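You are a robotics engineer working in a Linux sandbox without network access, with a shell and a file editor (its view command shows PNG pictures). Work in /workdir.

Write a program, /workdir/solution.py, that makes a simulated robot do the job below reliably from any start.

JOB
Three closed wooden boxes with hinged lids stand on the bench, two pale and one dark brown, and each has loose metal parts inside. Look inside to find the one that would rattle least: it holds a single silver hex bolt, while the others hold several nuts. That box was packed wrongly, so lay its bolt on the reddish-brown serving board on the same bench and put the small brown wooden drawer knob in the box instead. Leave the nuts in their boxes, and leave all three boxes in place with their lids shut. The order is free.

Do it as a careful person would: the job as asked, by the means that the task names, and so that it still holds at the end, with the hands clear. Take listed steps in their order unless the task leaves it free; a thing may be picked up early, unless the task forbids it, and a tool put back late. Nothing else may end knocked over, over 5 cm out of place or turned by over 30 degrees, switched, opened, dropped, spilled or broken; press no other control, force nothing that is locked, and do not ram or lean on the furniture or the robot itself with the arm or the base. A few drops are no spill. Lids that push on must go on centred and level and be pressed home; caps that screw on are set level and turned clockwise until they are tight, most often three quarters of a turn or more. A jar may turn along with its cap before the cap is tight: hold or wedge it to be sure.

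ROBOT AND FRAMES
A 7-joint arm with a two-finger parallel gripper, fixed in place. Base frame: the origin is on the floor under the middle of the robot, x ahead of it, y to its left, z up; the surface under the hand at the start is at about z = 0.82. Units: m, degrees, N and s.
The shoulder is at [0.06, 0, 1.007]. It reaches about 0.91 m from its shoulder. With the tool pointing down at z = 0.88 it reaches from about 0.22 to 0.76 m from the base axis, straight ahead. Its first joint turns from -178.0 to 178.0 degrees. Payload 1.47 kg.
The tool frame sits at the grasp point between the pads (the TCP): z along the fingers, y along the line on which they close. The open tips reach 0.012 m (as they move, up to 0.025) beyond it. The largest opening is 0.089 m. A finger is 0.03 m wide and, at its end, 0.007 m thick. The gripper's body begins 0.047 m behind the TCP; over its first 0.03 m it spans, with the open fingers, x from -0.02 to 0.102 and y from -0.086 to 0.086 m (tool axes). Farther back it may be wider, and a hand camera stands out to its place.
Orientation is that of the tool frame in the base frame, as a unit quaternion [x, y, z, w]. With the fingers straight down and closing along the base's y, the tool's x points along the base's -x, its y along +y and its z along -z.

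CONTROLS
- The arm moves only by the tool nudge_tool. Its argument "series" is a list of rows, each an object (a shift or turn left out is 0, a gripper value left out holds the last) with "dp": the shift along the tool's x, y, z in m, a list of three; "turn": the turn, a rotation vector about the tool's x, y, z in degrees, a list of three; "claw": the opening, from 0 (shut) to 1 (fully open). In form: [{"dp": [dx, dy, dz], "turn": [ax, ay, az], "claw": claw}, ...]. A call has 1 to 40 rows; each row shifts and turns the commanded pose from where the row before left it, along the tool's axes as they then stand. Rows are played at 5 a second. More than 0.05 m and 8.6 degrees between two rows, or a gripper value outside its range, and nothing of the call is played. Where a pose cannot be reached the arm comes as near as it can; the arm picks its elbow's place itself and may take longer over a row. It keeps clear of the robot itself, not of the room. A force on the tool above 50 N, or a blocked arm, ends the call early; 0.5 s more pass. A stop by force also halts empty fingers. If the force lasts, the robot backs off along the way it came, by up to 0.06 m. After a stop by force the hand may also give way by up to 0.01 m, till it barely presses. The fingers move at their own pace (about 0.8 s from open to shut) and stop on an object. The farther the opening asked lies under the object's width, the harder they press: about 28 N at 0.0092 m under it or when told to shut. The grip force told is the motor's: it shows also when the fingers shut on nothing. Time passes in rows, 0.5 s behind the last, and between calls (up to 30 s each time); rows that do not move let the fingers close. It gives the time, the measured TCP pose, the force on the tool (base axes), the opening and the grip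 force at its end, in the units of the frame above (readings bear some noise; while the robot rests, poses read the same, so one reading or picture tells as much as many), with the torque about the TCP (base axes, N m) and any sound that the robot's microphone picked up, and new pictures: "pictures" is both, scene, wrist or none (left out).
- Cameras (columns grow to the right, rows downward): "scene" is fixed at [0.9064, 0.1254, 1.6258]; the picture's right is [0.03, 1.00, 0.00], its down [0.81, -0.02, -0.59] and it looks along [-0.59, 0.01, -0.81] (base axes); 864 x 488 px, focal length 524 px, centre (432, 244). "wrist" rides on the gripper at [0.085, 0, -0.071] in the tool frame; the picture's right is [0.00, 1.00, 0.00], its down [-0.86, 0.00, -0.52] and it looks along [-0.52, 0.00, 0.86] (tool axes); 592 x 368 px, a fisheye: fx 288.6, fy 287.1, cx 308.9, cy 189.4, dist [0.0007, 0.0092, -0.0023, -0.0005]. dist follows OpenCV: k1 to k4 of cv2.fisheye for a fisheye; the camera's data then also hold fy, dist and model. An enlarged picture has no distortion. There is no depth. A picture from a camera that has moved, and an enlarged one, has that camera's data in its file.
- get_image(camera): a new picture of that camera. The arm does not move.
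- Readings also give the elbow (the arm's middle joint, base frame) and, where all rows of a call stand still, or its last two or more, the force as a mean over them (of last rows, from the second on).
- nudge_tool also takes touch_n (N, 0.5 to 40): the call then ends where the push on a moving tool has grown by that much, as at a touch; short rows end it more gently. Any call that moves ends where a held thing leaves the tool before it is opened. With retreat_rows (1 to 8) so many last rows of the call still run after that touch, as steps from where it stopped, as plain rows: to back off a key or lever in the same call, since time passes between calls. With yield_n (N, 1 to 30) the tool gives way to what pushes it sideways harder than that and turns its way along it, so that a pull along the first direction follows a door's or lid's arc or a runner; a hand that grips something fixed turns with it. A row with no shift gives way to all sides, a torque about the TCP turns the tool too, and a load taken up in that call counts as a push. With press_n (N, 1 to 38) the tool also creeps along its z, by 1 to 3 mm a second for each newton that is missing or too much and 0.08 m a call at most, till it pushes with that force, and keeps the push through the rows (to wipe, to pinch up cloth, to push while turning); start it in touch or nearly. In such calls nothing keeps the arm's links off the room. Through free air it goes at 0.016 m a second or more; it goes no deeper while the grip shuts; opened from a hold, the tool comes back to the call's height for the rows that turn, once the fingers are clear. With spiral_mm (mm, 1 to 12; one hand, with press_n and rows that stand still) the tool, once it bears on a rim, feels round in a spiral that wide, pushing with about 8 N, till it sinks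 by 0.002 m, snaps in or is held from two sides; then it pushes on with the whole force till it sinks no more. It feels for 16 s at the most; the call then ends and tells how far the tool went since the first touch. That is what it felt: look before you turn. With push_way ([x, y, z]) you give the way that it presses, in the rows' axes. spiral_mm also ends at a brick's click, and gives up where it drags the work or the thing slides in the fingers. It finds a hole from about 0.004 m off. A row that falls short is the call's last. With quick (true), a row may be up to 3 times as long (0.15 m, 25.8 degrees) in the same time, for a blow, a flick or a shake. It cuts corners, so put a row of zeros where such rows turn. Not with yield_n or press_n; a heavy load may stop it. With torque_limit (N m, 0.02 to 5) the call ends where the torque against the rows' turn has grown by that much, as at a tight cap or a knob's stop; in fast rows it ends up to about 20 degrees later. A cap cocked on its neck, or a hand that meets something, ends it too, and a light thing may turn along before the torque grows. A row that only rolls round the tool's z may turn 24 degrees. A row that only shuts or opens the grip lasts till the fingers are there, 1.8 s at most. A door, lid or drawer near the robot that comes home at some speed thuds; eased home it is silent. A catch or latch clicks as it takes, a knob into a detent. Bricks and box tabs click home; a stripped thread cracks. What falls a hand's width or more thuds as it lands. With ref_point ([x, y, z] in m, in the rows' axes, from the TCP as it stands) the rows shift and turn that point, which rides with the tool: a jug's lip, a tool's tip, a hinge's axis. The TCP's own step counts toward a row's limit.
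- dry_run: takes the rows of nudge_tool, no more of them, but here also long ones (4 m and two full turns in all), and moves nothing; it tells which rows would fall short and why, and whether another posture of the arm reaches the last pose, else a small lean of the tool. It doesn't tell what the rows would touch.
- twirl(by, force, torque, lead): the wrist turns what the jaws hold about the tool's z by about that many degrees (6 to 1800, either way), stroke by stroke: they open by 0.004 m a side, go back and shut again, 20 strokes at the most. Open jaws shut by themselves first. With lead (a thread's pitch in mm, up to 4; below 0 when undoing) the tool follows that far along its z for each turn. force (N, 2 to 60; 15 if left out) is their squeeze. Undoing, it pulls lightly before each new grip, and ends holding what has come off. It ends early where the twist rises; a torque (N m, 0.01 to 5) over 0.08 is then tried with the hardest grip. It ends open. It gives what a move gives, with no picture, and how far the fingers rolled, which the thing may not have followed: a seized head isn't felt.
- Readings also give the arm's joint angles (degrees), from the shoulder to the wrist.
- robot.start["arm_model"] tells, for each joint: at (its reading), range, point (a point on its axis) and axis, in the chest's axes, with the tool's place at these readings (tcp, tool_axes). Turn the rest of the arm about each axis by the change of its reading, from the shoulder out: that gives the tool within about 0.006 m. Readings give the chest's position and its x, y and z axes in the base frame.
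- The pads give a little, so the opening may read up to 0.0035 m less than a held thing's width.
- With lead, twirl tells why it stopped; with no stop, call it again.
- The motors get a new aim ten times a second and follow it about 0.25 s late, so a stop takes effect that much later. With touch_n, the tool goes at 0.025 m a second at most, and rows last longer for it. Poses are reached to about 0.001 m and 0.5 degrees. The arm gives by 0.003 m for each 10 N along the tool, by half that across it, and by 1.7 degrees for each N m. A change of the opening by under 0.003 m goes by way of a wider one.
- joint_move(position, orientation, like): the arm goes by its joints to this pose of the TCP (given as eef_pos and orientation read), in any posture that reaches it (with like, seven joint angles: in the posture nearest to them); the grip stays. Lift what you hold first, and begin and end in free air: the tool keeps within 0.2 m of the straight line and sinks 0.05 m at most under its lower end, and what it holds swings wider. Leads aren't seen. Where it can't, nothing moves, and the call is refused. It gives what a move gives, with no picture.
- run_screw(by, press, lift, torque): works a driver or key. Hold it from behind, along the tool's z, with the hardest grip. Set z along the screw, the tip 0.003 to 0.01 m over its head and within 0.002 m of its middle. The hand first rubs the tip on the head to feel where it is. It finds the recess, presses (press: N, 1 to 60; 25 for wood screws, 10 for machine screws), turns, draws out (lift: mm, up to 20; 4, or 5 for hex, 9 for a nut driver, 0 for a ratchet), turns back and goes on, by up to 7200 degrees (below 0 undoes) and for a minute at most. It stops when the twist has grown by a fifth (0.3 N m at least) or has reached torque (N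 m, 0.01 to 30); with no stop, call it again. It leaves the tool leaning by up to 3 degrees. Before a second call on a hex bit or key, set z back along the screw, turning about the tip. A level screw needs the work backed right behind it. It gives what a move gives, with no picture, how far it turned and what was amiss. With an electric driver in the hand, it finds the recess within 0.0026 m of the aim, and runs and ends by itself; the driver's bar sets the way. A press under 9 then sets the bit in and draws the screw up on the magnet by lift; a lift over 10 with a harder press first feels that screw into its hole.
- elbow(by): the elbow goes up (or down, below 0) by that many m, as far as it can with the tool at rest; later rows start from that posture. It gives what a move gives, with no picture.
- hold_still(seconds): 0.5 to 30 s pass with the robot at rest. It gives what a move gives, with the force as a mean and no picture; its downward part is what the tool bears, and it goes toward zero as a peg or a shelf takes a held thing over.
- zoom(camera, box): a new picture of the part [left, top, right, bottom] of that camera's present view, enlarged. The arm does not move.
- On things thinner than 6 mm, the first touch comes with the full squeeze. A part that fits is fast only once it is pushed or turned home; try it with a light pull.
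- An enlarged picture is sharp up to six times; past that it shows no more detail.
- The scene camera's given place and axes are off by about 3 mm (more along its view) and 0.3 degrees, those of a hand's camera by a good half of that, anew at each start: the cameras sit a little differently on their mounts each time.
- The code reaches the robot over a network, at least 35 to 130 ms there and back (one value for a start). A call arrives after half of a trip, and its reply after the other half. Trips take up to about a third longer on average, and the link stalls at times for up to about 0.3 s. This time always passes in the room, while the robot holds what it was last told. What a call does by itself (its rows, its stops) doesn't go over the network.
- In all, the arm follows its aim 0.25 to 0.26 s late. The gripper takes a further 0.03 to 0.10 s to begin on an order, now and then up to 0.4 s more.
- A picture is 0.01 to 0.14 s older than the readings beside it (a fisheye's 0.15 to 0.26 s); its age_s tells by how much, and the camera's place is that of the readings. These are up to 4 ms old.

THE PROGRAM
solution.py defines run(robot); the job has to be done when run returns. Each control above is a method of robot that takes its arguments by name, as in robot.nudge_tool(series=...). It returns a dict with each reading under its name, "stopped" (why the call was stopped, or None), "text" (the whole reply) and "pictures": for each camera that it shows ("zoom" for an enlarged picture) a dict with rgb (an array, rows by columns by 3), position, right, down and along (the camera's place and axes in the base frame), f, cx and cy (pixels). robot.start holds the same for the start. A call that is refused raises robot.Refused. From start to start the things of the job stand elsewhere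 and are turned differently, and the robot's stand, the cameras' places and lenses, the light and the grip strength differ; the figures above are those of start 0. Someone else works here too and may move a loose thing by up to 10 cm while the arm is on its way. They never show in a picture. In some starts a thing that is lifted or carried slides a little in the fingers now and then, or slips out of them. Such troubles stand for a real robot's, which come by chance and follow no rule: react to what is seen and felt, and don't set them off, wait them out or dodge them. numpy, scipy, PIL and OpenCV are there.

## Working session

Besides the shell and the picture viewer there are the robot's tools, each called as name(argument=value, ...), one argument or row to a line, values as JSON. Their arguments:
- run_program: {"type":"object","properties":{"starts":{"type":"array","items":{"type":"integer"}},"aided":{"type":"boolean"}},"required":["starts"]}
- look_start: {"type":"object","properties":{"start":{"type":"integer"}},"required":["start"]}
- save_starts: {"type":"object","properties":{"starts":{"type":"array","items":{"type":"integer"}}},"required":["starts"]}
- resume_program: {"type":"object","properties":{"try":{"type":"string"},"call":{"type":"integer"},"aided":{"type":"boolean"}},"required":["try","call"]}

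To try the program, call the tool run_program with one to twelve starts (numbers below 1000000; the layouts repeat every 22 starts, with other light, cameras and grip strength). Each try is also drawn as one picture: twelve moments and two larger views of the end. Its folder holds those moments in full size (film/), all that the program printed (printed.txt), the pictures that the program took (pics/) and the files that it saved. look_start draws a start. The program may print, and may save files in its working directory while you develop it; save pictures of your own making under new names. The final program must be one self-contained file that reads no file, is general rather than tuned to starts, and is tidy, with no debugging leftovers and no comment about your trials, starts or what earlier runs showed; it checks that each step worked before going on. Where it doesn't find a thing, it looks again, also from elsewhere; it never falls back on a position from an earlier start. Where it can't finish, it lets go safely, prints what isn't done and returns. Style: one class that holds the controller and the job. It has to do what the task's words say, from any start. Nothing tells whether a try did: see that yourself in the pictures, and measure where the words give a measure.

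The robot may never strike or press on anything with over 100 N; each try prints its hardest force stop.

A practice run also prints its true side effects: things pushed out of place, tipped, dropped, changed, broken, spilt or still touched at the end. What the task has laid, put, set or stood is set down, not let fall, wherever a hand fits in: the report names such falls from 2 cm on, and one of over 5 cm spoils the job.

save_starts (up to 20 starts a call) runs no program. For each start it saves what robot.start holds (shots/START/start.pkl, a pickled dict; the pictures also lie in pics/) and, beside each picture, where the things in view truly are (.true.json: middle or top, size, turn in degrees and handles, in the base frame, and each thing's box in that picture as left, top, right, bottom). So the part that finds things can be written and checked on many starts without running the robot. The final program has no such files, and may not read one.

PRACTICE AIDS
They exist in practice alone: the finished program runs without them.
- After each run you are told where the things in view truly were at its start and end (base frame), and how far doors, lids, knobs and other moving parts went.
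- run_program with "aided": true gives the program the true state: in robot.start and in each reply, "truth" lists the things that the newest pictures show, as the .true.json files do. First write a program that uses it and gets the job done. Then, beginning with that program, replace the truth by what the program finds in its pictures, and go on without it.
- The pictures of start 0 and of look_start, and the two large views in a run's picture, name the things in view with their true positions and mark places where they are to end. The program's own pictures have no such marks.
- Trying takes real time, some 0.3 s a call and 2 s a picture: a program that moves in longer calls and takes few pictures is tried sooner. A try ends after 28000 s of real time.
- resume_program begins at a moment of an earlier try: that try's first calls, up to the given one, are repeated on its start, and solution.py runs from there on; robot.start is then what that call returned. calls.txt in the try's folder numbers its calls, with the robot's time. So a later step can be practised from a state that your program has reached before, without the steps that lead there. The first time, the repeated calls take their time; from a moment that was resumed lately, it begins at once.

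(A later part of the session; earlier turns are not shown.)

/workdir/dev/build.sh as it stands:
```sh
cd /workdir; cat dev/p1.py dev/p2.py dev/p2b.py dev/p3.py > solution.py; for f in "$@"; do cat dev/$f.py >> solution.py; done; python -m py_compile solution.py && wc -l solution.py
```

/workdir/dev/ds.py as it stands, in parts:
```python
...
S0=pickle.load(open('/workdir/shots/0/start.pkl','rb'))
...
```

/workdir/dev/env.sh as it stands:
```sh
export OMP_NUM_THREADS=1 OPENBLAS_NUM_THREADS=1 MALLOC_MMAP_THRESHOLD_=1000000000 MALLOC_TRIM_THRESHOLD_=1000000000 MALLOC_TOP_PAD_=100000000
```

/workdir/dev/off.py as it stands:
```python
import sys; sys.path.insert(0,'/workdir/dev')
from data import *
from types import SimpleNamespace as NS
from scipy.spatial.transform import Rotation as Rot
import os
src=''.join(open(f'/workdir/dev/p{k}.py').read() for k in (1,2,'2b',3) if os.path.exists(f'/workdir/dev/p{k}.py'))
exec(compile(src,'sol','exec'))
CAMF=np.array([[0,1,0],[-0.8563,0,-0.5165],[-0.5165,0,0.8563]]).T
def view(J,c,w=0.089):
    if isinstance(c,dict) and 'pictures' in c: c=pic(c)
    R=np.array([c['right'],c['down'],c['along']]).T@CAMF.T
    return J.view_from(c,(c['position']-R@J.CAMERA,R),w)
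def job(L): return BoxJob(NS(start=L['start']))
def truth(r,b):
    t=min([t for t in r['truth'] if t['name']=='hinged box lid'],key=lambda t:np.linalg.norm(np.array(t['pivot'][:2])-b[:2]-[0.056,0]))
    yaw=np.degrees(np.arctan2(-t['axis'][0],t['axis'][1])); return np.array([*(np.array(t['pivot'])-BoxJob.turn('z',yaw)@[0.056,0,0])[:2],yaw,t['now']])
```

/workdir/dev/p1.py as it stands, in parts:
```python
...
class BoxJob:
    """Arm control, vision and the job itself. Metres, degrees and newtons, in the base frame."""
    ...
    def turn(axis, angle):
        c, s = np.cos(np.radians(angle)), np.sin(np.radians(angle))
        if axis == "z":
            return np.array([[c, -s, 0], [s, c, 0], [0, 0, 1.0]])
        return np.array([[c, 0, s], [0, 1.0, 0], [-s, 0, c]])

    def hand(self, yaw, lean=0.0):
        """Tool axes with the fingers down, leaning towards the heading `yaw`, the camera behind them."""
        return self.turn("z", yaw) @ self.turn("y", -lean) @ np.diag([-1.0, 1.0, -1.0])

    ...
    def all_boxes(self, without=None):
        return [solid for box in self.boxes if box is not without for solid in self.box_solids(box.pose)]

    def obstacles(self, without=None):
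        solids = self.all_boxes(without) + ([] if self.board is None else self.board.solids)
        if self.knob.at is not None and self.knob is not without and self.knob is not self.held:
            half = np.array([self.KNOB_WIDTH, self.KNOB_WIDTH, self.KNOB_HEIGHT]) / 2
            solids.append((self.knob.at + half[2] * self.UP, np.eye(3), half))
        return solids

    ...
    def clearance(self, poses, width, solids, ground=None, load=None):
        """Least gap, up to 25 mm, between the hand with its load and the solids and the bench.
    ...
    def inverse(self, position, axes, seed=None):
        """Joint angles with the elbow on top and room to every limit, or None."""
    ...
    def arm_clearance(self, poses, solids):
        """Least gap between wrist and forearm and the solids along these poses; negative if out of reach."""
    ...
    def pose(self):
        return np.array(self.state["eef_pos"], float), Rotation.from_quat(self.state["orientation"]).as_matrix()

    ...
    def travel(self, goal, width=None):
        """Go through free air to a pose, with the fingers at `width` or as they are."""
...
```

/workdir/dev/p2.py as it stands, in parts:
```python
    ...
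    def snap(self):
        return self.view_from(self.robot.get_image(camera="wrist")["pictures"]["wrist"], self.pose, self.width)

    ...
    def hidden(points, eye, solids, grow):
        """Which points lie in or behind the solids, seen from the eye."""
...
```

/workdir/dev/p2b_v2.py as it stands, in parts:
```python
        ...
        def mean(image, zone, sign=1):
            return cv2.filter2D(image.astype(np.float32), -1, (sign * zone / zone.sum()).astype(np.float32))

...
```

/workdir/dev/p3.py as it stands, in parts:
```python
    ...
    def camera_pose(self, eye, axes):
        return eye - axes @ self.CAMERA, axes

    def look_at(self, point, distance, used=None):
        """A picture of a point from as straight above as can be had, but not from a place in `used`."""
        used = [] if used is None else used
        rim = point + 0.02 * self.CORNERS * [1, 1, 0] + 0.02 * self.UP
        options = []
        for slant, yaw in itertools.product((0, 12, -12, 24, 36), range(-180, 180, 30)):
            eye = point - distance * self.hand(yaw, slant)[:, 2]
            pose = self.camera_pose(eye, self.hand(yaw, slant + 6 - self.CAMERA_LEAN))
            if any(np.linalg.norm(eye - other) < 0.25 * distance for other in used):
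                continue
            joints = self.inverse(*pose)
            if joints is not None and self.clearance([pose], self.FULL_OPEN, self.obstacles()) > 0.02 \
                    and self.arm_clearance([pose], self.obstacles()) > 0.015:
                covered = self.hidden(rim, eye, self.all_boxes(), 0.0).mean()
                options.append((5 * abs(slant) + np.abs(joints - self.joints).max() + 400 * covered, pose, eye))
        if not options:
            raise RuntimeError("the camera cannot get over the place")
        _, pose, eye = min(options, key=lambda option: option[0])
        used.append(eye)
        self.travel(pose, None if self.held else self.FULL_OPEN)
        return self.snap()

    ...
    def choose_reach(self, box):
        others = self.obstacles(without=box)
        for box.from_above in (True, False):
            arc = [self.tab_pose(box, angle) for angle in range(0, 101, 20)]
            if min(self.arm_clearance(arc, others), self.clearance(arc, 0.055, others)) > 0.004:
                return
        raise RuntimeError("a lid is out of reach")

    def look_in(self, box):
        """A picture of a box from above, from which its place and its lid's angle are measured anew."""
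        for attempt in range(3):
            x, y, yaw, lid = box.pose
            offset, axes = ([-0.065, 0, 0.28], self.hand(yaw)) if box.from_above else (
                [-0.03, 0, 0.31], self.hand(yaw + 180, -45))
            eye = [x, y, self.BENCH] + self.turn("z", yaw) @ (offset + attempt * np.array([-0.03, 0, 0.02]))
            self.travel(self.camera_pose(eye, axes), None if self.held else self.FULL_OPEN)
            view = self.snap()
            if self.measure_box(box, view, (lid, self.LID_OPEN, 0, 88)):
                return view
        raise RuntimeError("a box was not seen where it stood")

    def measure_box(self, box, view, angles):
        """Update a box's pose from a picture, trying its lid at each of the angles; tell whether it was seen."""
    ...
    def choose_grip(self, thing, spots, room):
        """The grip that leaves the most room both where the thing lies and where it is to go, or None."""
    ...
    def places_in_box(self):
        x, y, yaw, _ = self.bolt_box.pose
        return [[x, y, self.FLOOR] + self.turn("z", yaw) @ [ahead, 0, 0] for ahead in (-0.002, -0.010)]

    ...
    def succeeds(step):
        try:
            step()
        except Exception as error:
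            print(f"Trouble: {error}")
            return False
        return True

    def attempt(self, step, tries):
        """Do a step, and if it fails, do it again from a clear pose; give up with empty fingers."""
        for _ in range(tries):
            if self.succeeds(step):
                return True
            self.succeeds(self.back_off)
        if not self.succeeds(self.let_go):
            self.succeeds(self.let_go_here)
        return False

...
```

```bash
cd /workdir && . dev/env.sh && ls runs | tail -7 && tail -3 solution.py && python - <<'E'
import glob,cv2,numpy as np
rows=[]
for d in sorted(glob.glob('runs/018_*')):
    calls=[l.split() for l in open(d+'/calls.txt')]
    times=[float(c[1]) for c in calls if len(c)>3 and c[3] in('get_image','zoom')]
    pics=[p for p in sorted(glob.glob(d+'/pics/*.png')) if '/000' not in p]
    tr=[l for l in open(d+'/trace.txt') if "spot True {'name': 'knob'" in l]
    print(d,tr[-1].strip())
    t=float(tr[-1].split()[0]); k=max(i for i,x in enumerate(times) if x<=t+0.5 and 'zoom' in pics[i])
    last=[p for p in pics if 'wrist' in p][-2:]
    ims=[cv2.resize(cv2.imread(pics[k]),(230,230))]+[cv2.resize(cv2.imread(p),(370,230)) for p in last[:1]]
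    rows.append(np.hstack(ims))
cv2.imwrite('view/show.png',np.vstack([np.hstack(rows[i:i+2]) for i in (0,2,4)]))
E
```

```text
017_start63
018_start0
018_start11
018_start12
018_start21
018_start59
018_start63
        J.find_boxes = g
    J.run()
    print('t', J.state['t'], 'wall', round(time.time() - _T0))
runs/018_start0 105.8   204 spot True {'name': 'knob', 'at': [0.4635, 0.2664, 0.828], 'angle': 0.0, 'grip': {'yaw': 300.0, 'lean': 0, 'width': 0.0368, 'opening': 0.062, 'foot': [0.0, 0.0, 0.031]}}
runs/018_start11 190.2   306 spot True {'name': 'knob', 'at': [0.4635, 0.273, 0.828], 'angle': 0.0, 'grip': {'yaw': 330.0, 'lean': 0, 'width': 0.0377, 'opening': 0.062, 'foot': [0.0, 0.0, 0.031]}}
runs/018_start12 168.2   312 spot True {'name': 'knob', 'at': [0.4205, 0.2706, 0.828], 'angle': 0.0, 'grip': {'yaw': 330.0, 'lean': 0, 'width': 0.0374, 'opening': 0.062, 'foot': [0.0, 0.0, 0.031]}}
runs/018_start21 142.3   284 spot True {'name': 'knob', 'at': [0.467, 0.221, 0.828], 'angle': 0.0, 'grip': {'yaw': 300.0, 'lean': 0, 'width': 0.0365, 'opening': 0.062, 'foot': [0.0, 0.0, 0.031]}}
runs/018_start59 127.2   215 spot True {'name': 'knob', 'at': [0.4151, 0.3219, 0.828], 'angle': 0.0, 'grip': {'yaw': 90.0, 'lean': 8, 'width': 0.0354, 'opening': 0.062, 'foot': [0.0033, 0.0, 0.0329]}}
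runs/018_start63 135.7   265 spot True {'name': 'knob', 'at': [0.4641, 0.2213, 0.828], 'angle': 0.0, 'grip': {'yaw': 330.0, 'lean': 0, 'width': 0.0375, 'opening': 0.062, 'foot': [0.0, 0.0, 0.031]}}
```

View /workdir/view/show.png

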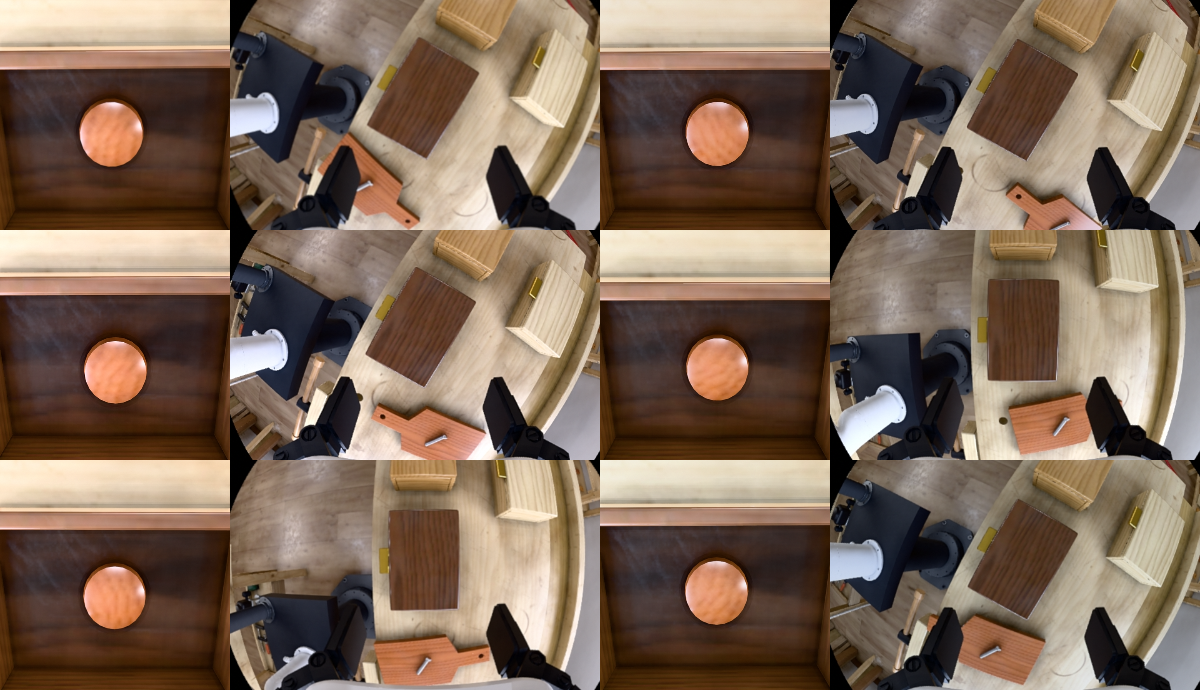

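```bash
cd /workdir && cp dev/p1.py dev/p1_v3.py && cp dev/p2b.py dev/p2b_v3.py && cp dev/p3.py dev/p3_v3.py && echo '{"reverse": true}' > dev/plan.json && sh dev/build.sh tail inject
```

```text
1452 solution.py
```

run_program(
  starts=[0,12,21,59],
)

```text
start 0: the program ran to its end; ended at 221 s after 127 calls; force stops 0; side effects: none; picture: runs/019_start0/film.png
truly, at the start (base frame, m): hinged box lid middle [0.469, 0.27, 0.886], turned to -0.0 degrees (shut 0.0, open 100.0); serving board middle [0.475, 0.051, 0.828], turned -105.0 degrees; drawer knob middle [0.668, 0.183, 0.837], turned -103.0 degrees; hinged box middle [0.47, 0.27, 0.85], turned -90.0 degrees; third bench vice jaw middle [0.346, -0.06, 0.788], slid to 0.006 (shut 0.0, open 0.06); third bench vice handle middle [0.298, -0.06, 0.78], turned to 540.0 degrees (shut 0.0, open 5400.0); serving board middle [0.583, -0.16, 0.828], turned -71.0 degrees
truly, at the end (base frame, m): hinged box lid middle [0.472, 0.269, 0.886], turned to -0.0 degrees (shut 0.0, open 100.0); hex bolt middle [0.449, 0.058, 0.841], turned -118.0 degrees; serving board middle [0.475, 0.051, 0.828], turned -105.0 degrees; hinged box middle [0.474, 0.269, 0.85], turned -91.0 degrees; hinged box lid middle [0.466, 0.49, 0.886], turned to -0.0 degrees (shut 0.0, open 100.0); hinged box middle [0.467, 0.49, 0.85], turned -90.0 degrees; hinged box lid middle [0.663, 0.437, 0.886], turned to -0.0 degrees (shut 0.0, open 100.0); hinged box middle [0.664, 0.437, 0.85], turned -88.0 degrees
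truly, parts that move: hinged box lid turns from 0 (shut) to 100 (open) degrees: -0 at the start, -0 to 97.1 on the way, -0 at the end; third bench vice jaw slides from 0 (shut) to 60 (open) mm: 6 at the start, 6 to 6 on the way, 6 at the end; third bench vice handle turns from 0 (shut) to 5400 (open) degrees: 540 at the start, 540 to 540 on the way, 540 at the end; hinged box lid turns from 0 (shut) to 100 (open) degrees: -0 at the start, -0 to -0 on the way, -0 at the end; hinged box lid turns from 0 (shut) to 100 (open) degrees: -0 at the start, -0 to -0 on the way, -0 at the end; hinged box lid turns from 0 (shut) to 100 (open) degrees: -0 at the start, -0 to -0 on the way, -0 at the end; hinged box lid turns from 0 (shut) to 100 (open) degrees: 96.7 at the start, 96.7 to 96.7 on the way, 96.7 at the end; hinged box lid turns from 0 (shut) to 100 (open) degrees: -0 at the start, -0 to -0 on the way, -0 at the end
The job is done.
t 220.7 wall 253

start 12: the program ran to its end; ended at 299 s after 157 calls; force stops 0; side effects: none; picture: runs/019_start12/film.png
truly, at the start (base frame, m): hinged box lid middle [0.419, 0.27, 0.886], turned to -0.0 degrees (shut 0.0, open 100.0); serving board middle [0.543, 0.081, 0.828], turned 92.0 degrees; drawer knob middle [0.555, 0.246, 0.837], turned -108.0 degrees; hinged box middle [0.42, 0.27, 0.85], turned -90.0 degrees; hinged box lid middle [0.419, 0.49, 0.886], turned to -0.0 degrees (shut 0.0, open 100.0); third bench vice jaw middle [0.296, -0.06, 0.788], slid to 0.006 (shut 0.0, open 0.06); hinged box lid middle [0.619, 0.44, 0.886], turned to -0.0 degrees (shut 0.0, open 100.0); hinged box middle [0.42, 0.49, 0.85], turned -90.0 degrees
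truly, at the end (base frame, m): hinged box lid middle [0.421, 0.269, 0.886], turned to -0.0 degrees (shut 0.0, open 100.0); hex bolt middle [0.565, 0.082, 0.841], turned -119.0 degrees; serving board middle [0.543, 0.081, 0.828], turned 92.0 degrees; hinged box middle [0.422, 0.269, 0.85], turned -90.0 degrees; hinged box lid middle [0.421, 0.489, 0.886], turned to -0.0 degrees (shut 0.0, open 100.0); hinged box lid middle [0.622, 0.439, 0.886], turned to -0.0 degrees (shut 0.0, open 100.0); hinged box middle [0.423, 0.489, 0.85], turned -90.0 degrees; hinged box middle [0.624, 0.439, 0.85], turned -90.0 degrees
truly, parts that move: hinged box lid turns from 0 (shut) to 100 (open) degrees: -0 at the start, -0 to -0 on the way, -0 at the end; hinged box lid turns from 0 (shut) to 100 (open) degrees: -0 at the start, -0 to -0 on the way, -0 at the end; third bench vice jaw slides from 0 (shut) to 60 (open) mm: 6 at the start, 6 to 6 on the way, 6 at the end; hinged box lid turns from 0 (shut) to 100 (open) degrees: -0 at the start, -0 to -0 on the way, -0 at the end; third bench vice handle turns from 0 (shut) to 5400 (open) degrees: 540 at the start, 540 to 540 on the way, 540 at the end; hinged box lid turns from 0 (shut) to 100 (open) degrees: 95.4 at the start, 95.4 to 95.4 on the way, 95.4 at the end; hinged box lid turns from 0 (shut) to 100 (open) degrees: -0 at the start, -0 to -0 on the way, -0 at the end; hinged box lid turns from 0 (shut) to 100 (open) degrees: 0 at the start, 0 to 0 on the way, 0 at the end
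Trouble: the fingers did not get hold of the knob
The job is done.
t 299.0 wall 336

start 21: the program ran to its end; ended at 254 s after 135 calls; force stops 0; side effects: none; picture: runs/019_start21/film.png
truly, at the start (base frame, m): hinged box lid middle [0.469, 0.22, 0.886], turned to -0.0 degrees (shut 0.0, open 100.0); serving board middle [0.573, 0.031, 0.828], turned -78.0 degrees; drawer knob middle [0.646, 0.153, 0.837], turned 43.0 degrees; third bench vice jaw middle [0.346, -0.11, 0.788], slid to 0.006 (shut 0.0, open 0.06)
truly, at the end (base frame, m): hinged box lid middle [0.467, 0.222, 0.886], turned to -0.0 degrees (shut 0.0, open 100.0); hex bolt middle [0.55, 0.027, 0.841], turned -118.0 degrees; serving board middle [0.573, 0.031, 0.828], turned -78.0 degrees; hinged box middle [0.468, 0.222, 0.85], turned -91.0 degrees; hinged box lid middle [0.468, 0.441, 0.886], turned to -0.0 degrees (shut 0.0, open 100.0); hinged box middle [0.469, 0.441, 0.85], turned -90.0 degrees; hinged box lid middle [0.663, 0.388, 0.886], turned to -0.0 degrees (shut 0.0, open 100.0); hinged box middle [0.665, 0.388, 0.85], turned -89.0 degrees
truly, parts that move: hinged box lid turns from 0 (shut) to 100 (open) degrees: -0 at the start, -0 to -0 on the way, -0 at the end; third bench vice jaw slides from 0 (shut) to 60 (open) mm: 6 at the start, 6 to 6 on the way, 6 at the end; hinged box lid turns from 0 (shut) to 100 (open) degrees: -0 at the start, -0 to -0 on the way, -0 at the end; hinged box lid turns from 0 (shut) to 100 (open) degrees: -0 at the start, -0 to -0 on the way, -0 at the end; hinged box lid turns from 0 (shut) to 100 (open) degrees: -0 at the start, -0 to -0 on the way, -0 at the end; third bench vice handle turns from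 0 (shut) to 5400 (open) degrees: 540 at the start, 540 to 540 on the way, 540 at the end; hinged box lid turns from 0 (shut) to 100 (open) degrees: 97.3 at the start, 97.2 to 97.3 on the way, 97.2 at the end; hinged box lid turns from 0 (shut) to 100 (open) degrees: -0 at the start, -0 to -0 on the way, -0 at the end
Trouble: the knob did not come to rest at the height expected
The job is done.
t 254.0 wall 300

start 59: the program ran to its end; ended at 83 s after 38 calls; force stops 0; side effects: box oak lid was changed; picture: runs/019_start59/film.png
truly, at the start (base frame, m): hinged box lid middle [0.419, 0.32, 0.886], turned to -0.0 degrees (shut 0.0, open 100.0); serving board middle [0.445, 0.106, 0.828], turned -82.0 degrees; drawer knob middle [0.669, 0.343, 0.837], turned -90.0 degrees; serving board middle [0.533, -0.11, 0.828], turned -71.0 degrees; third bench vice jaw middle [0.296, -0.01, 0.788], slid to 0.006 (shut 0.0, open 0.06); third bench vice handle middle [0.248, -0.01, 0.78], turned to 540.0 degrees (shut 0.0, open 5400.0); hinged box middle [0.42, 0.32, 0.85], turned -90.0 degrees
truly, at the end (base frame, m): hinged box lid middle [0.419, 0.32, 0.886], turned to -0.0 degrees (shut 0.0, open 100.0); serving board middle [0.445, 0.106, 0.828], turned -82.0 degrees; drawer knob middle [0.669, 0.343, 0.837], turned -90.0 degrees; hinged box middle [0.42, 0.32, 0.85], turned -90.0 degrees; hinged box lid middle [0.493, 0.54, 0.936], turned to 98.6 degrees (shut 0.0, open 100.0); hinged box lid middle [0.616, 0.489, 0.886], turned to -0.0 degrees (shut 0.0, open 100.0); hex nut middle [0.422, 0.51, 0.832], turned -90.0 degrees; hex nut middle [0.617, 0.46, 0.832], turned -90.0 degrees; hinged box middle [0.422, 0.54, 0.85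], turned -90.0 degrees; third bench vice jaw middle [0.296, -0.01, 0.788], slid to 0.006 (shut 0.0, open 0.06); hex nut middle [0.422, 0.54, 0.832], turned -90.0 degrees; hinged box middle [0.617, 0.49, 0.85], turned -90.0 degrees
truly, parts that move: hinged box lid turns from 0 (shut) to 100 (open) degrees: -0 at the start, -0 to -0 on the way, -0 at the end; third bench vice jaw slides from 0 (shut) to 60 (open) mm: 6 at the start, 6 to 6 on the way, 6 at the end; third bench vice handle turns from 0 (shut) to 5400 (open) degrees: 540 at the start, 540 to 540 on the way, 540 at the end; hinged box lid turns from 0 (shut) to 100 (open) degrees: -0 at the start, -0 to -0 on the way, -0 at the end; hinged box lid turns from 0 (shut) to 100 (open) degrees: -0 at the start, -0 to -0 on the way, -0 at the end; hinged box lid turns from 0 (shut) to 100 (open) degrees: -0 at the start, -0 to -0 on the way, -0 at the end; hinged box lid turns from 0 (shut) to 100 (open) degrees: 97.8 at the start, 97.8 to 98 on the way, 97.8 at the end; hinged box lid turns from 0 (shut) to 100 (open) degrees: 97.8 at the start, 97.8 to 97.8 on the way, 97.8 at the end
Trouble: there is no clear way for the hand
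Trouble: there is no clear way for the hand
Trouble: there is no clear way for the hand
Trouble: there is no clear way for the hand
Trouble: there is no clear way for the hand
Trouble: there is no clear way for the hand
Trouble: there is no clear way for the hand
Trouble: there is no clear way for the hand
Not done: finding the box with the bolt, laying the bolt on the board, putting the knob in the box, shutting the lids.
t 83.3 wall 107
```

```bash
cd /workdir && cat dev/tr.sh; sh dev/tr.sh 019_start59 50 90 260; echo; sh dev/tr.sh 019_start21 150 235 230
```

```text
# usage: tr.sh run from to
awk -v a=$2 -v b=$3 '$1>=a && $1<=b' /workdir/runs/$1*/trace.txt | grep -v "follow {'step': 0.01} -> None" | grep -v 'detect_.* None' | sed -e "s/the force on the tool changed by as much as was asked; the commanded pose now lies on the row's line, as far along as the tool got/TOUCH/" -e "s/'//g" -e 's/, /,/g' -e 's/: /:/g' -e 's/-> None //' -e 's/  */ /g' | cut -c1-${4:-230} | cut -d' ' -f2,4-
53.8 follow {} p=[0.5442,0.4891,0.9082] F=[-1.4,-3.1,7.3] w=0.0402/5.2 J=[47,32,10,97,-83,47,114] thud err=[ 0.5 -0. 3.9]
55.4 set_opening {} p=[0.5441,0.4891,0.9081] F=[0.1,-0.5,0.0] w=0.0548/0.0 J=[47,32,10,97,-83,47,114] 
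56.6 follow {} p=[0.5148,0.4883,0.9345] F=[-0.5,-0.3,-0.5] w=0.0548/0.0 J=[48,27,12,101,-79,49,112] err=[-0.4 -0.8 -3.3]
56.6 measure_box True {pose:[0.6183,0.4883,0.4342,0.0]}
56.6 route n=26 top=0.945 [[0.5,0.49,0.94],[0.39,0.5,0.94],[0.33,0.52,0.94],[0.33,0.53,0.94],[0.33,0.54,0.94]]
65.9 follow {} p=[0.3299,0.5409,0.9406] F=[-0.9,-0.4,0.1] w=0.0548/0.1 J=[33,30,44,92,-38,66,-92] err=[ 0.2 0.4 -0.5]
66.9 measure_box True {pose:[0.4214,0.5401,0.015,0.0]}
69.5 follow {touch_n:8.0} p=[0.3405,0.5399,0.902] F=[-0.2,-0.1,-0.2] w=0.0548/0.1 J=[39,30,35,94,-36,60,-93] err=[-0.1 -0.2 -0.5]
70.9 set_opening {} p=[0.3403,0.5399,0.9022] F=[-0.1,0.8,-0.3] w=0.0399/6.0 J=[39,30,35,95,-37,59,-92] 
76.5 follow {} p=[0.4836,0.5403,1.0143] F=[0.4,-0.6,0.7] w=0.0399/6.2 J=[39,39,31,62,-37,76,-110] err=[ 1. 0.2 -1.4]
77.7 set_opening {} p=[0.4835,0.5403,1.0143] F=[-0.1,-0.4,0.6] w=0.0549/0.0 J=[39,39,31,62,-37,76,-110] 
79.0 follow {} p=[0.4726,0.5407,1.0579] F=[-0.1,-0.3,0.1] w=0.0549/0.0 J=[42,39,31,55,-37,83,-112] err=[0.6 0.3 0.6]
79.0 route None
79.0 route None
79.0 route None
79.0 route None
79.0 route None
79.0 route None
79.0 route None
79.0 route None
79.0 route n=17 top=1.140 [[0.47,0.52,1.06],[0.45,0.41,1.09],[0.43,0.3,1.12]]
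81.6 follow {} p=[0.4181,0.2212,1.1404] F=[0.6,0.4,0.8] w=0.0886/0.1 J=[5,-11,23,99,4,90,-152] err=[-1.9 1.2 0.4]
83.3 follow {} p=[0.4198,0.22,1.14] F=[0.0,0.5,-0.2] w=0.0886/0.1 J=[5,-10,23,98,4,91,-152] err=[-0.2 0. 0. ]

150.5 follow {} p=[0.5523,0.0279,0.8907] F=[-0.4,-0.2,-0.8] w=0.0502/27.0 J=[6,9,-3,119,1,52,-148] err=[0.9 1.3 1.3]
151.3 follow {} p=[0.5511,0.0262,0.8894] F=[0.0,0.3,-0.1] w=0.0502/27.6 J=[6,9,-3,119,0,52,-147] err=[-0.3 -0.4 0. ]
151.3 carry_over {grip:{yaw:360.6026,lean:0,width:0.0502,opening:0.064,foot:[0.0,0.0,0.0234]},at:[0.5514,0.0266,0.836],yaw:-30,gap:0.006}
151.3 board_below True
152.9 follow {touch_n:5.0} p=[0.5495,0.0266,0.869] F=[-0.8,-0.5,-0.7] w=0.0502/27.1 J=[6,11,-3,121,1,48,-148] err=[-1.9 -0. -0.4]
155.4 follow {touch_n:3.0} -> stopped in row 9:TOUCH p=[0.551,0.0265,0.8599] F=[0.6,-0.2,0.9] w=0.0502/27.6 J=[6,12,-3,121,1,47,-148] err=[ 1.5 -0.1 8.5]
156.6 set_opening {} p=[0.5511,0.0265,0.8599] F=[-0.7,-0.1,-0.5] w=0.0618/0.0 J=[6,12,-3,121,1,47,-148] 
159.6 follow {} p=[0.55,0.0263,0.948] F=[-0.3,-0.5,-0.3] w=0.0618/0.1 J=[6,5,-3,114,0,61,-147] err=[-1.1 -0.2 -1.9]
159.6 route n=5 top=1.036 [[0.55,0.02,0.97]]
162.0 follow {} p=[0.5743,-0.014,1.0371] F=[0.4,0.6,0.1] w=0.089/0.1 J=[-5,21,-7,79,21,97,-133] err=[-0.6 0.1 1.4]
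162.0 detect_board {at:[0.5494,0.0266,0.836],whole:True}
162.0 detect_bolt {at:[0.5507,0.0269,0.836],angle:61.6215,score:1.3434}
162.0 spot True {name:bolt,at:[0.5507,0.0269,0.836],angle:61.6215,grip:{yaw:360.6026,lean:0,width:0.0502,opening:0.064,foot:[0.0,0.0,0.0234]}}
162.0 route n=14 top=1.037 [[0.57,0.0,1.04],[0.53,0.11,1.04],[0.5,0.21,1.03]]
169.8 follow {} p=[0.4972,0.2216,1.0283] F=[0.1,-1.0,-0.3] w=0.089/0.1 J=[16,2,11,104,0,74,-152] err=[ 3.9 0.7 -0.7]
170.6 follow {} p=[0.4927,0.2199,1.0296] F=[0.0,0.5,-0.5] w=0.089/0.1 J=[16,1,11,105,0,74,-153] err=[-0.6 -1. 0.6]
170.6 measure_box True {pose:[0.4736,0.2211,-0.4065,97.4443]}
170.6 route n=13 top=1.035 [[0.5,0.2,1.03],[0.56,0.14,1.02],[0.67,0.11,0.98]]
178.7 follow {} p=[0.6688,0.1125,0.9812] F=[-0.5,0.1,0.0] w=0.089/0.0 J=[1,42,1,55,21,94,-118] err=[-0.9 0.2 1.5]
178.7 detect_knob {at:[0.6462,0.153,0.82],angle:0.0,score:1.6007}
178.7 spot True {name:knob,at:[0.6462,0.153,0.82],angle:0.0}
178.7 choose_grip {grip:{yaw:300.0,lean:0,width:0.037,opening:0.062,foot:[0.0,0.0,0.031]},at:[0.6462,0.153,0.82],yaw:300.0,gap:0.012}
178.7 route n=3 top=0.971 [[0.66,0.13,0.97]]
181.0 follow {} p=[0.6476,0.1515,0.9514] F=[0.8,-1.0,-0.1] w=0.062/0.0 J=[20,28,-7,82,4,70,-108] err=[ 1.4 -1.5 0.4]
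181.8 follow {} p=[0.6456,0.1539,0.9504] F=[-0.3,-0.4,-0.1] w=0.062/0.1 J=[20,27,-7,83,4,70,-108] err=[-0.6 0.9 -0.6]
181.8 detect_knob {at:[0.6432,0.157,0.82],angle:0.0,score:1.3372}
181.8 spot True {name:knob,at:[0.6432,0.157,0.82],angle:0.0}
186.9 follow {touch_n:6.0} p=[0.6451,0.154,0.8509] F=[-0.1,-1.3,-0.1] w=0.062/0.1 J=[19,33,-6,91,4,57,-108] err=[-1.1 1. -0.1]
188.4 set_opening {} p=[0.6452,0.1544,0.8512] F=[0.4,-0.5,0.3] w=0.0368/27.8 J=[20,33,-6,91,4,57,-107] 
189.6 follow {} p=[0.6454,0.1532,0.881] F=[-0.3,0.2,-0.2] w=0.0368/27.5 J=[19,31,-6,89,3,61,-107] err=[ 0.2 -1.2 -0.2]
189.6 route n=27 top=0.945 [[0.65,0.14,0.89],[0.66,0.03,0.92],[0.54,0.03,0.92],[0.47,0.09,0.93],[0.45,0.19,0.94]]
195.4 follow {} p=[0.4647,0.2228,0.9358] F=[0.6,0.3,0.0] w=0.0365/27.4 J=[21,0,8,122,0,58,-151] err=[ 1.1 1.6 -1.2]
196.3 follow {} p=[0.4628,0.2201,0.9376] F=[0.9,0.2,-0.3] w=0.0365/27.8 J=[21,0,8,122,0,58,-151] err=[-0.8 -1.1 0.6]
196.3 carry_over {grip:{yaw:300.0,lean:0,width:0.0368,opening:0.062,foot:[0.0,0.0,0.031]},at:[0.4636,0.2212,0.828],yaw:0,gap:0.012}
199.7 follow {touch_n:5.0} p=[0.4639,0.2224,0.8688] F=[-0.5,-0.1,0.2] w=0.0312/22.9 J=[21,6,8,128,-1,46,-151] err=[ 0.3 1.2 -0.2]
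200.7 set_opening {} p=[0.4638,0.2224,0.8689] F=[-0.1,0.3,-1.1] w=0.0312/23.0 J=[21,6,8,128,-1,46,-151] 
204.3 follow {touch_n:3.0} p=[0.4626,0.2219,0.8511] F=[0.2,0.4,0.6] w=0.0312/23.4 J=[21,7,8,129,-1,44,-150] err=[-1.2 -0.5 0.1]
205.3 set_opening {} p=[0.4633,0.2218,0.8509] F=[0.1,0.6,-0.2] w=0.0316/23.2 J=[21,8,8,129,-1,44,-150] 
207.7 follow {} p=[0.4635,0.2208,0.9421] F=[0.2,1.1,-0.9] w=0.0316/23.0 J=[20,0,8,122,0,58,-152] err=[ 0.4 -0.3 1.2]
208.7 set_opening {} p=[0.4634,0.2211,0.9419] F=[-0.2,-0.1,0.1] w=0.0316/23.1 J=[20,0,8,122,0,58,-152] 
208.7 route n=1 top=0.937 [[0.46,0.22,0.94]]
209.8 follow {} p=[0.4633,0.2207,0.9364] F=[-0.5,0.1,0.1] w=0.0316/22.5 J=[20,0,8,122,0,58,-151] err=[-0.3 -0.5 -0.6]
210.8 set_opening {} p=[0.4633,0.2207,0.9367] F=[0.4,0.0,0.7] w=0.0316/22.4 J=[20,0,8,122,0,58,-151] 
210.8 carry_over {grip:{yaw:300.0,lean:0,width:0.0368,opening:0.062,foot:[0.0,0.0,0.031]},at:[0.4636,0.2212,0.828],yaw:0,gap:0.012}
214.1 follow {touch_n:5.0} p=[0.464,0.2214,0.869] F=[0.0,-0.1,1.0] w=0.0311/23.6 J=[20,6,8,127,-1,47,-150] err=[ 0.4 0.2 -0. ]
215.1 set_opening {} p=[0.464,0.2214,0.8692] F=[-0.3,0.4,0.7] w=0.0317/23.5 J=[20,6,8,127,-1,47,-150] 
218.1 follow {touch_n:3.0} -> stopped in row 12:TOUCH p=[0.464,0.2212,0.8586] F=[-0.3,0.7,0.7] w=0.0352/27.7 J=[20,7,8,128,-2,45,-150] err=[ 0. -0.2 7.6]
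219.3 set_opening {} p=[0.4631,0.2213,0.8586] F=[-0.1,0.1,-0.1] w=0.047/0.1 J=[20,7,8,128,-2,45,-150] 
221.5 follow {} p=[0.4634,0.2212,0.9471] F=[-0.6,0.6,-0.9] w=0.047/0.0 J=[20,0,9,121,0,60,-151] err=[ 0.3 -0.1 -1.5]
221.5 route n=5 top=1.029 [[0.47,0.22,0.96]]
222.8 follow {} p=[0.4938,0.2217,1.0301] F=[-0.6,0.2,0.6] w=0.0887/0.1 J=[19,1,8,105,0,73,-152] err=[0.2 0.7 1.1]
222.8 measure_box True {pose:[0.4736,0.2211,-0.5337,97.2066]}
222.8 detect_knob {at:[0.4546,0.2242,0.828],angle:0.0,score:1.6794}
222.8 spot True {name:knob,at:[0.4546,0.2242,0.828],angle:0.0,grip:{yaw:300.0,lean:0,width:0.0368,opening:0.062,foot:[0.0,0.0,0.031]}}
222.8 route n=1 top=1.029 [[0.49,0.22,1.03]]
224.4 follow {} p=[0.4935,0.2208,1.0286] F=[-1.0,0.1,0.1] w=0.0887/0.1 J=[19,1,8,105,0,73,-152] err=[-0.1 -0.1 -0.4]
224.4 measure_box True {pose:[0.4736,0.2212,-0.4297,97.3334]}
224.4 route n=2 top=1.055 [[0.51,0.22,1.04]]
226.0 follow {} p=[0.5222,0.2217,1.0551] F=[0.2,0.1,-1.0] w=0.0546/0.0 J=[20,-6,9,115,-10,55,-146] err=[0.3 0.8 0.4]
228.2 follow {touch_n:8.0} p=[0.5359,0.2197,1.0167] F=[0.2,0.2,0.2] w=0.0546/0.0 J=[19,-4,9,119,-12,48,-145] err=[ 0.4 -1.1 -0.3]
229.5 set_opening {} p=[0.5359,0.2199,1.0169] F=[0.3,0.7,0.4] w=0.0402/5.3 J=[19,-4,9,119,-12,48,-145] 
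```

```bash
cd /workdir && . dev/env.sh && cat > dev/t27.py <<'E'
import sys; sys.path.insert(0,'/workdir/dev')
from ds import *
J=BoxJob(NS(start=S0))
for x,y in ((0.42,0.54),(0.47,0.49),(0.47,0.54),(0.42,0.49),(0.52,0.49),(0.62,0.49),(0.67,0.44),(0.67,0.49),(0.72,0.44)):
    J.boxes=[NS(pose=np.array([x,y,0,97.]))]; b=J.boxes[0]
    try: J.choose_reach(b)
    except Exception as e: print(x,y,e); continue
    offset,axes=([-0.065,0,0.28],J.hand(0)) if b.from_above else ([-0.03,0,0.31],J.hand(180,-45))
    p=J.camera_pose(np.array([x,y,.82])+offset,axes); q=J.inverse(*p)
    print(x,y,b.from_above,None if q is None else np.round(q), [None if (q:=J.inverse(np.array([x,y,0.85]),J.hand(a,l))) is None else round(q[3]) for a,l in ((0,0),(45,15),(45,30))])
E
python dev/t27.py; sh dev/tr.sh 019_start12 170 260 200 | grep -v route
```

```text
0.42 0.54 True [  55.   47.    0.   38.   -0.   95. -125.] [76, 98, 111]
0.47 0.49 True [  49.   42.    0.   46.   -0.   92. -131.] [80, None, None]
0.47 0.54 True None [64, None, 105]
0.42 0.49 True [  52.   31.    0.   65.   -0.   85. -128.] [91, None, None]
0.52 0.49 True None [67, None, None]
0.62 0.49 False [ 51.  29.   0.  83. -48.  48.  78.] [None, None, None]
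0.67 0.44 False [ 44.  28.   0.  85. -47.  42.  73.] [None, None, 82]
0.67 0.49 False [ 48.  36.   0.  73. -45.  47.  72.] [None, None, None]
0.72 0.44 False [ 41.  36.   0.  74. -44.  42.  67.] [None, None, 65]
173.6 follow {} p=[0.4478,0.2695,1.0269] F=[0.9,0.2,-0.2] w=0.0886/0.1 J=[31,-1,4,109,0,73,-145] err=[ 0.8 0.5 -2.1]
174.4 follow {} p=[0.4467,0.269,1.0288] F=[0.8,0.6,0.8] w=0.0886/0.0 J=[31,-2,4,109,0,73,-145] err=[-0.3 0. -0.2]
174.4 measure_box True {pose:[0.427,0.269,0.1212,96.3112]}
181.5 follow {} p=[0.5954,0.2242,0.9796] F=[0.2,1.0,-1.1] w=0.0886/0.0 J=[17,40,-3,59,19,100,-136] err=[ 0.7 -0.3 -0.1]
181.5 detect_knob {at:[0.555,0.246,0.82],angle:0.0,score:1.5966}
181.5 spot True {name:knob,at:[0.555,0.246,0.82],angle:0.0}
181.5 choose_grip {grip:{yaw:210.0,lean:15,width:0.037,opening:0.062,foot:[0.0062,0.0,0.0339]},at:[0.555,0.246,0.82],yaw:210.0,gap:0.012}
186.9 follow {} p=[0.5789,0.2604,0.9507] F=[-0.6,0.7,0.4] w=0.0622/0.1 J=[43,40,-27,65,14,94,-11] err=[-0.9 0.1 -0.2]
187.9 detect_knob {at:[0.55,0.243,0.82],angle:0.0,score:1.4542}
187.9 spot True {name:knob,at:[0.55,0.243,0.82],angle:0.0}
192.8 follow {touch_n:6.0} p=[0.5579,0.2477,0.8549] F=[0.6,0.7,0.6] w=0.0622/0.0 J=[38,36,-15,85,8,75,-8] err=[0.5 0.3 0.6]
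194.4 set_opening {} p=[0.5578,0.2477,0.8548] F=[0.0,-0.1,0.0] w=0.0002/22.6 J=[38,36,-15,85,8,75,-8] 
195.5 set_opening {} p=[0.5578,0.2477,0.8548] F=[-0.2,0.2,-0.9] w=0.014/0.0 J=[38,36,-15,85,8,75,-8] 
197.7 follow {} p=[0.5781,0.2595,0.941] F=[-0.5,0.7,0.7] w=0.014/0.0 J=[36,38,-14,67,7,91,-7] err=[ 0.2 -0.1 -0.7]
204.9 follow {} p=[0.4476,0.2696,1.0285] F=[0.1,0.3,0.0] w=0.0889/0.0 J=[28,-1,7,108,0,73,-146] err=[ 0.6 0.5 -0.5]
204.9 measure_box True {pose:[0.4256,0.268,-0.1591,95.649]}
209.4 follow {} p=[0.5877,0.2172,0.9805] F=[-0.4,0.6,-0.3] w=0.0889/0.1 J=[15,36,0,64,18,98,-136] err=[-3. -2.3 0.8]
210.1 follow {} p=[0.5912,0.2206,0.9799] F=[0.6,1.5,1.0] w=0.0889/0.1 J=[15,38,0,62,18,99,-135] err=[0.5 1.1 0.2]
210.1 spot False {name:knob,at:[0.55,0.243,0.82],angle:0.0}
210.1 detect_knob {at:[0.582,0.313,0.82],angle:0.0,score:1.66}
214.0 follow {} p=[0.608,0.2719,0.9796] F=[-0.3,-0.3,-0.6] w=0.0889/0.1 J=[19,32,-2,72,26,82,-108] err=[ 2.5 -0.4 -0.1]
214.8 follow {} p=[0.6054,0.2721,0.9802] F=[-0.1,-0.5,0.0] w=0.0889/0.1 J=[19,32,-2,74,26,82,-108] err=[-0.1 -0.2 0.5]
214.8 detect_knob {at:[0.582,0.313,0.82],angle:0.0,score:1.701}
214.8 spot True {name:knob,at:[0.582,0.313,0.82],angle:0.0}
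214.8 choose_grip {grip:{yaw:120.0,lean:22,width:0.037,opening:0.062,foot:[0.009,0.0,0.0344]},at:[0.582,0.313,0.82],yaw:120.0,gap:0.0105}
222.8 follow {} p=[0.6027,0.2771,0.9484] F=[0.5,0.5,0.0] w=0.0616/0.0 J=[39,34,-28,77,37,81,65] err=[-0.3 0.5 0.4]
223.8 detect_knob {at:[0.581,0.313,0.82],angle:0.0,score:1.2937}
223.8 spot True {name:knob,at:[0.581,0.313,0.82],angle:0.0}
229.4 follow {touch_n:6.0} p=[0.5833,0.3101,0.8547] F=[0.1,0.6,0.4] w=0.062/0.0 J=[33,36,-12,88,32,64,67] err=[-1. 1. -0.6]
230.8 set_opening {} p=[0.5837,0.3096,0.8547] F=[0.9,0.2,-1.1] w=0.036/27.6 J=[32,36,-12,88,32,64,66] 
232.7 follow {} p=[0.5899,0.2987,0.8846] F=[0.0,0.6,-0.1] w=0.036/27.5 J=[31,34,-12,85,31,68,67] err=[ 0.1 -0.4 -0.1]
245.8 follow {} p=[0.4208,0.2694,0.9404] F=[0.4,-0.3,-0.9] w=0.036/27.4 J=[59,-12,-17,139,-29,39,-117] err=[ 1.7 1.4 -0.9]
247.5 follow {} p=[0.4186,0.2679,0.9418] F=[0.3,0.9,-0.7] w=0.036/27.7 J=[59,-13,-17,140,-29,40,-117] err=[-0.5 -0.1 0.5]
247.5 carry_over {grip:{yaw:120.0,lean:22,width:0.036,opening:0.062,foot:[0.009,0.0,0.0344]},at:[0.4236,0.268,0.828],yaw:0,gap:0.0113}
251.0 follow {touch_n:5.0} p=[0.4191,0.2656,0.8743] F=[0.1,0.5,-0.1] w=0.036/27.5 J=[57,-5,-17,144,-35,27,-112] err=[ 0. -2.4 1. ]
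253.9 follow {touch_n:3.0} -> stopped in row 12:TOUCH p=[0.4192,0.2664,0.8625] F=[-0.5,0.6,0.2] w=0.036/27.6 J=[56,-3,-17,144,-36,25,-110] err=[0.1 0.8 7.2]
255.1 set_opening {} p=[0.4192,0.2664,0.8625] F=[-1.0,-0.6,-0.2] w=0.0474/0.0 J=[56,-3,-17,144,-36,25,-110] 
257.4 follow {} p=[0.4195,0.2681,0.952] F=[0.4,-0.1,1.0] w=0.0474/0.1 J=[58,-14,-16,139,-28,41,-118] err=[ 0.3 1.7 -0.5]
259.0 follow {} p=[0.4456,0.2674,1.0274] F=[0.0,-0.5,0.1] w=0.0889/0.1 J=[58,-2,-22,109,-1,73,-144] err=[-0. -0.6 -1.6]
259.9 measure_box True {pose:[0.4273,0.2693,0.0976,96.0639]}
259.9 detect_knob {at:[0.4246,0.266,0.828],angle:0.0,score:1.6898}
259.9 spot True {name:knob,at:[0.4246,0.266,0.828],angle:0.0,grip:{yaw:120.0,lean:22,width:0.036,opening:0.062,foot:[0.009,0.0,0.0344]}}
```

```bash
cd /workdir && . dev/env.sh && python - <<'E'
s=open('dev/p3.py').read()
old=s[s.index("        for attempt in range(3):\n            x, y, yaw, lid = box.pose"):s.index("            if self.measure_box(box, view, (lid, self.LID_OPEN, 0, 88)):")]
new='''        x, y, yaw, lid = box.pose
        offset, axes = ([-0.065, 0, 0.28], self.hand(yaw)) if box.from_above else (
            [-0.03, 0, 0.31], self.hand(yaw + 180, -45))
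        usual, used = self.camera_pose([x, y, self.BENCH] + self.turn("z", yaw) @ offset, axes), []
        for attempt in range(4):
            if attempt == 0 and self.arm_clearance([usual], self.obstacles()) > 0.015:
                self.travel(usual, None if self.held else self.FULL_OPEN)
                view = self.snap()
            else:
                view = self.look_at(np.array([x, y, self.FLOOR]), 0.30, used)
'''
s=s.replace(old,new)
s=s.replace('''        for _ in range(tries):
            if self.succeeds(step):
                return True
            self.succeeds(self.back_off)
''','''        for failures in range(tries):
            if self.succeeds(step):
                return True
            self.succeeds(self.back_off)
            if failures and self.held is None:
                self.succeeds(self.withdraw)
''')
open('dev/p3.py','w').write(s)
E
cat > dev/t28.py <<'E'
import sys; sys.path.insert(0,'/workdir/dev')
from ds import *
import time
# can every box of every layout be looked into, and served with bolt and knob?
for dx,dy in ((0,0),(-0.05,0),(0,-0.05),(-0.05,0.05),(0,0.05),(0.05,0),(-0.05,-0.05)):
  for k in range(3):
    J=BoxJob(NS(start=S0)); J.bench_area=np.array([[0.37+dx,0.80+dx],[-0.3,0.7]])
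    J.boxes=[NS(pose=np.array([x+dx,y+dy,0,0.])) for x,y in ((0.47,0.27),(0.47,0.49),(0.67,0.44))]; b=J.boxes[k]
    c=np.array([0.55+dx,0.06+dy,0.828]); J.board=NS(at=c+[0,0,0.008],solids=[(c,J.turn('z',90),np.array([0.085,0.06,0.008]))])
    try: J.choose_reach(b)
    except Exception as e: print(dx,dy,k,e); continue
    b.pose[3]=97; J.bolt_box=b; x,y=b.pose[:2]
    offset,axes=([-0.065,0,0.28],J.hand(0)) if b.from_above else ([-0.03,0,0.31],J.hand(180,-45))
    p=J.camera_pose(np.array([x,y,.82])+offset,axes); a=J.arm_clearance([p],J.obstacles())
    J.bolt.at=np.array([x,y,0.828]); J.bolt.angle=90.
    w=J.choose_grip(J.bolt,[J.board.at],0.0005)
    J.knob.at=np.array([0.66+dx,0.2+dy,0.82]); w2=J.choose_grip(J.knob,J.places_in_box(),0.006)
    print(dx,dy,k,b.from_above,round(a,3),'bolt',w and (w.grip.lean,round(w.gap,4)),'knob',w2 and (w2.grip.lean,round(w2.gap,4)))
E
time python dev/t28.py
```

```text
0 0 0 True 0.209 bolt (0, 0.006) knob (0, 0.012)
0 0 1 True 0.209 bolt (8, 0.006) knob (0, 0.012)
0 0 2 False 0.213 bolt (15, 0.006) knob (15, 0.012)
-0.05 0 0 True 0.209 bolt (0, 0.006) knob (0, 0.012)
-0.05 0 1 True 0.209 bolt (8, 0.006) knob (0, 0.012)
-0.05 0 2 False 0.217 bolt (8, 0.006) knob (8, 0.012)
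0 -0.05 0 True 0.209 bolt (0, 0.006) knob (0, 0.012)
0 -0.05 1 True 0.209 bolt (0, 0.006) knob (0, 0.012)
0 -0.05 2 False 0.213 bolt (8, 0.006) knob (8, 0.012)
-0.05 0.05 0 True 0.209 bolt (0, 0.006) knob (0, 0.012)
-0.05 0.05 1 True 0.209 bolt (8, 0.006) knob (0, 0.012)
-0.05 0.05 2 False 0.217 bolt (15, 0.006) knob (15, 0.012)
0 0.05 0 True 0.209 bolt (0, 0.006) knob (0, 0.012)
0 0.05 1 True -1.0 bolt (8, 0.006) knob (0, 0.012)
0 0.05 2 False 0.212 bolt (-30, np.float64(0.0005)) knob (22, np.float64(0.0105))
0.05 0 0 True 0.209 bolt (0, 0.006) knob (0, 0.012)
0.05 0 1 True -1.0 bolt (8, 0.006) knob (0, 0.012)
0.05 0 2 False 0.208 bolt (-30, np.float64(0.0005)) knob (-30, 0.012)
-0.05 -0.05 0 True 0.209 bolt (0, 0.006) knob (0, 0.012)
-0.05 -0.05 1 True 0.209 bolt (0, 0.006) knob (0, 0.012)
-0.05 -0.05 2 True -1.0 bolt (0, 0.006) knob (0, 0.012)
real	0m24.019s
user	0m20.425s
sys	0m0.120s
```

```bash
cd /workdir && . dev/env.sh && python - <<'E'
s=open('dev/p3.py').read()
s=s.replace('''    def look_at(self, point''','''    def within_easy_reach(self, pose):
        joints = self.inverse(*pose)
        return joints is not None and joints[3] > 45 and self.arm_clearance([pose], self.obstacles()) > 0.015

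    def look_at(self, point''',1)
old=s[s.index("            joints = self.inverse(*pose)\n            if joints is not None and self.clearance([pose]"):s.index("        if not options:\n            raise RuntimeError(\"the camera cannot")]
s=s.replace(old,'''            if self.within_easy_reach(pose) and self.clearance([pose], self.FULL_OPEN, self.obstacles()) > 0.02:
                covered = self.hidden(rim, eye, self.all_boxes(), 0.0).mean()
                effort = np.abs(self.inverse(*pose) - self.joints).max()
                options.append((5 * abs(slant) + effort + 400 * covered, pose, eye))
''')
s=s.replace("if attempt == 0 and self.arm_clearance([usual], self.obstacles()) > 0.015:","if attempt == 0 and self.within_easy_reach(usual):")
open('dev/p3.py','w').write(s)
E
sed -n 1,32p dev/p3.py; echo '{"reverse": true, "drop": {"bolt": [[0.05,0.9]], "knob": [[0.05,0.9]]}, "seed": 5}' > dev/plan.json; sh dev/build.sh tail inject
```

```text
    # ---------------------------------------------------------------- looking about

    def camera_pose(self, eye, axes):
        return eye - axes @ self.CAMERA, axes

    def within_easy_reach(self, pose):
        joints = self.inverse(*pose)
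        return joints is not None and joints[3] > 45 and self.arm_clearance([pose], self.obstacles()) > 0.015

    def look_at(self, point, distance, used=None):
        """A picture of a point from as straight above as can be had, but not from a place in `used`."""
        used = [] if used is None else used
        rim = point + 0.02 * self.CORNERS * [1, 1, 0] + 0.02 * self.UP
        options = []
        for slant, yaw in itertools.product((0, 12, -12, 24, 36), range(-180, 180, 30)):
            eye = point - distance * self.hand(yaw, slant)[:, 2]
            pose = self.camera_pose(eye, self.hand(yaw, slant + 6 - self.CAMERA_LEAN))
            if any(np.linalg.norm(eye - other) < 0.25 * distance for other in used):
                continue
            if self.within_easy_reach(pose) and self.clearance([pose], self.FULL_OPEN, self.obstacles()) > 0.02:
                covered = self.hidden(rim, eye, self.all_boxes(), 0.0).mean()
                effort = np.abs(self.inverse(*pose) - self.joints).max()
                options.append((5 * abs(slant) + effort + 400 * covered, pose, eye))
        if not options:
            raise RuntimeError("the camera cannot get over the place")
        _, pose, eye = min(options, key=lambda option: option[0])
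        used.append(eye)
        self.travel(pose, None if self.held else self.FULL_OPEN)
        return self.snap()

    def sweep(self, near):
        """Pictures of one part of the bench after the other, beginning near a point."""
1460 solution.py
```

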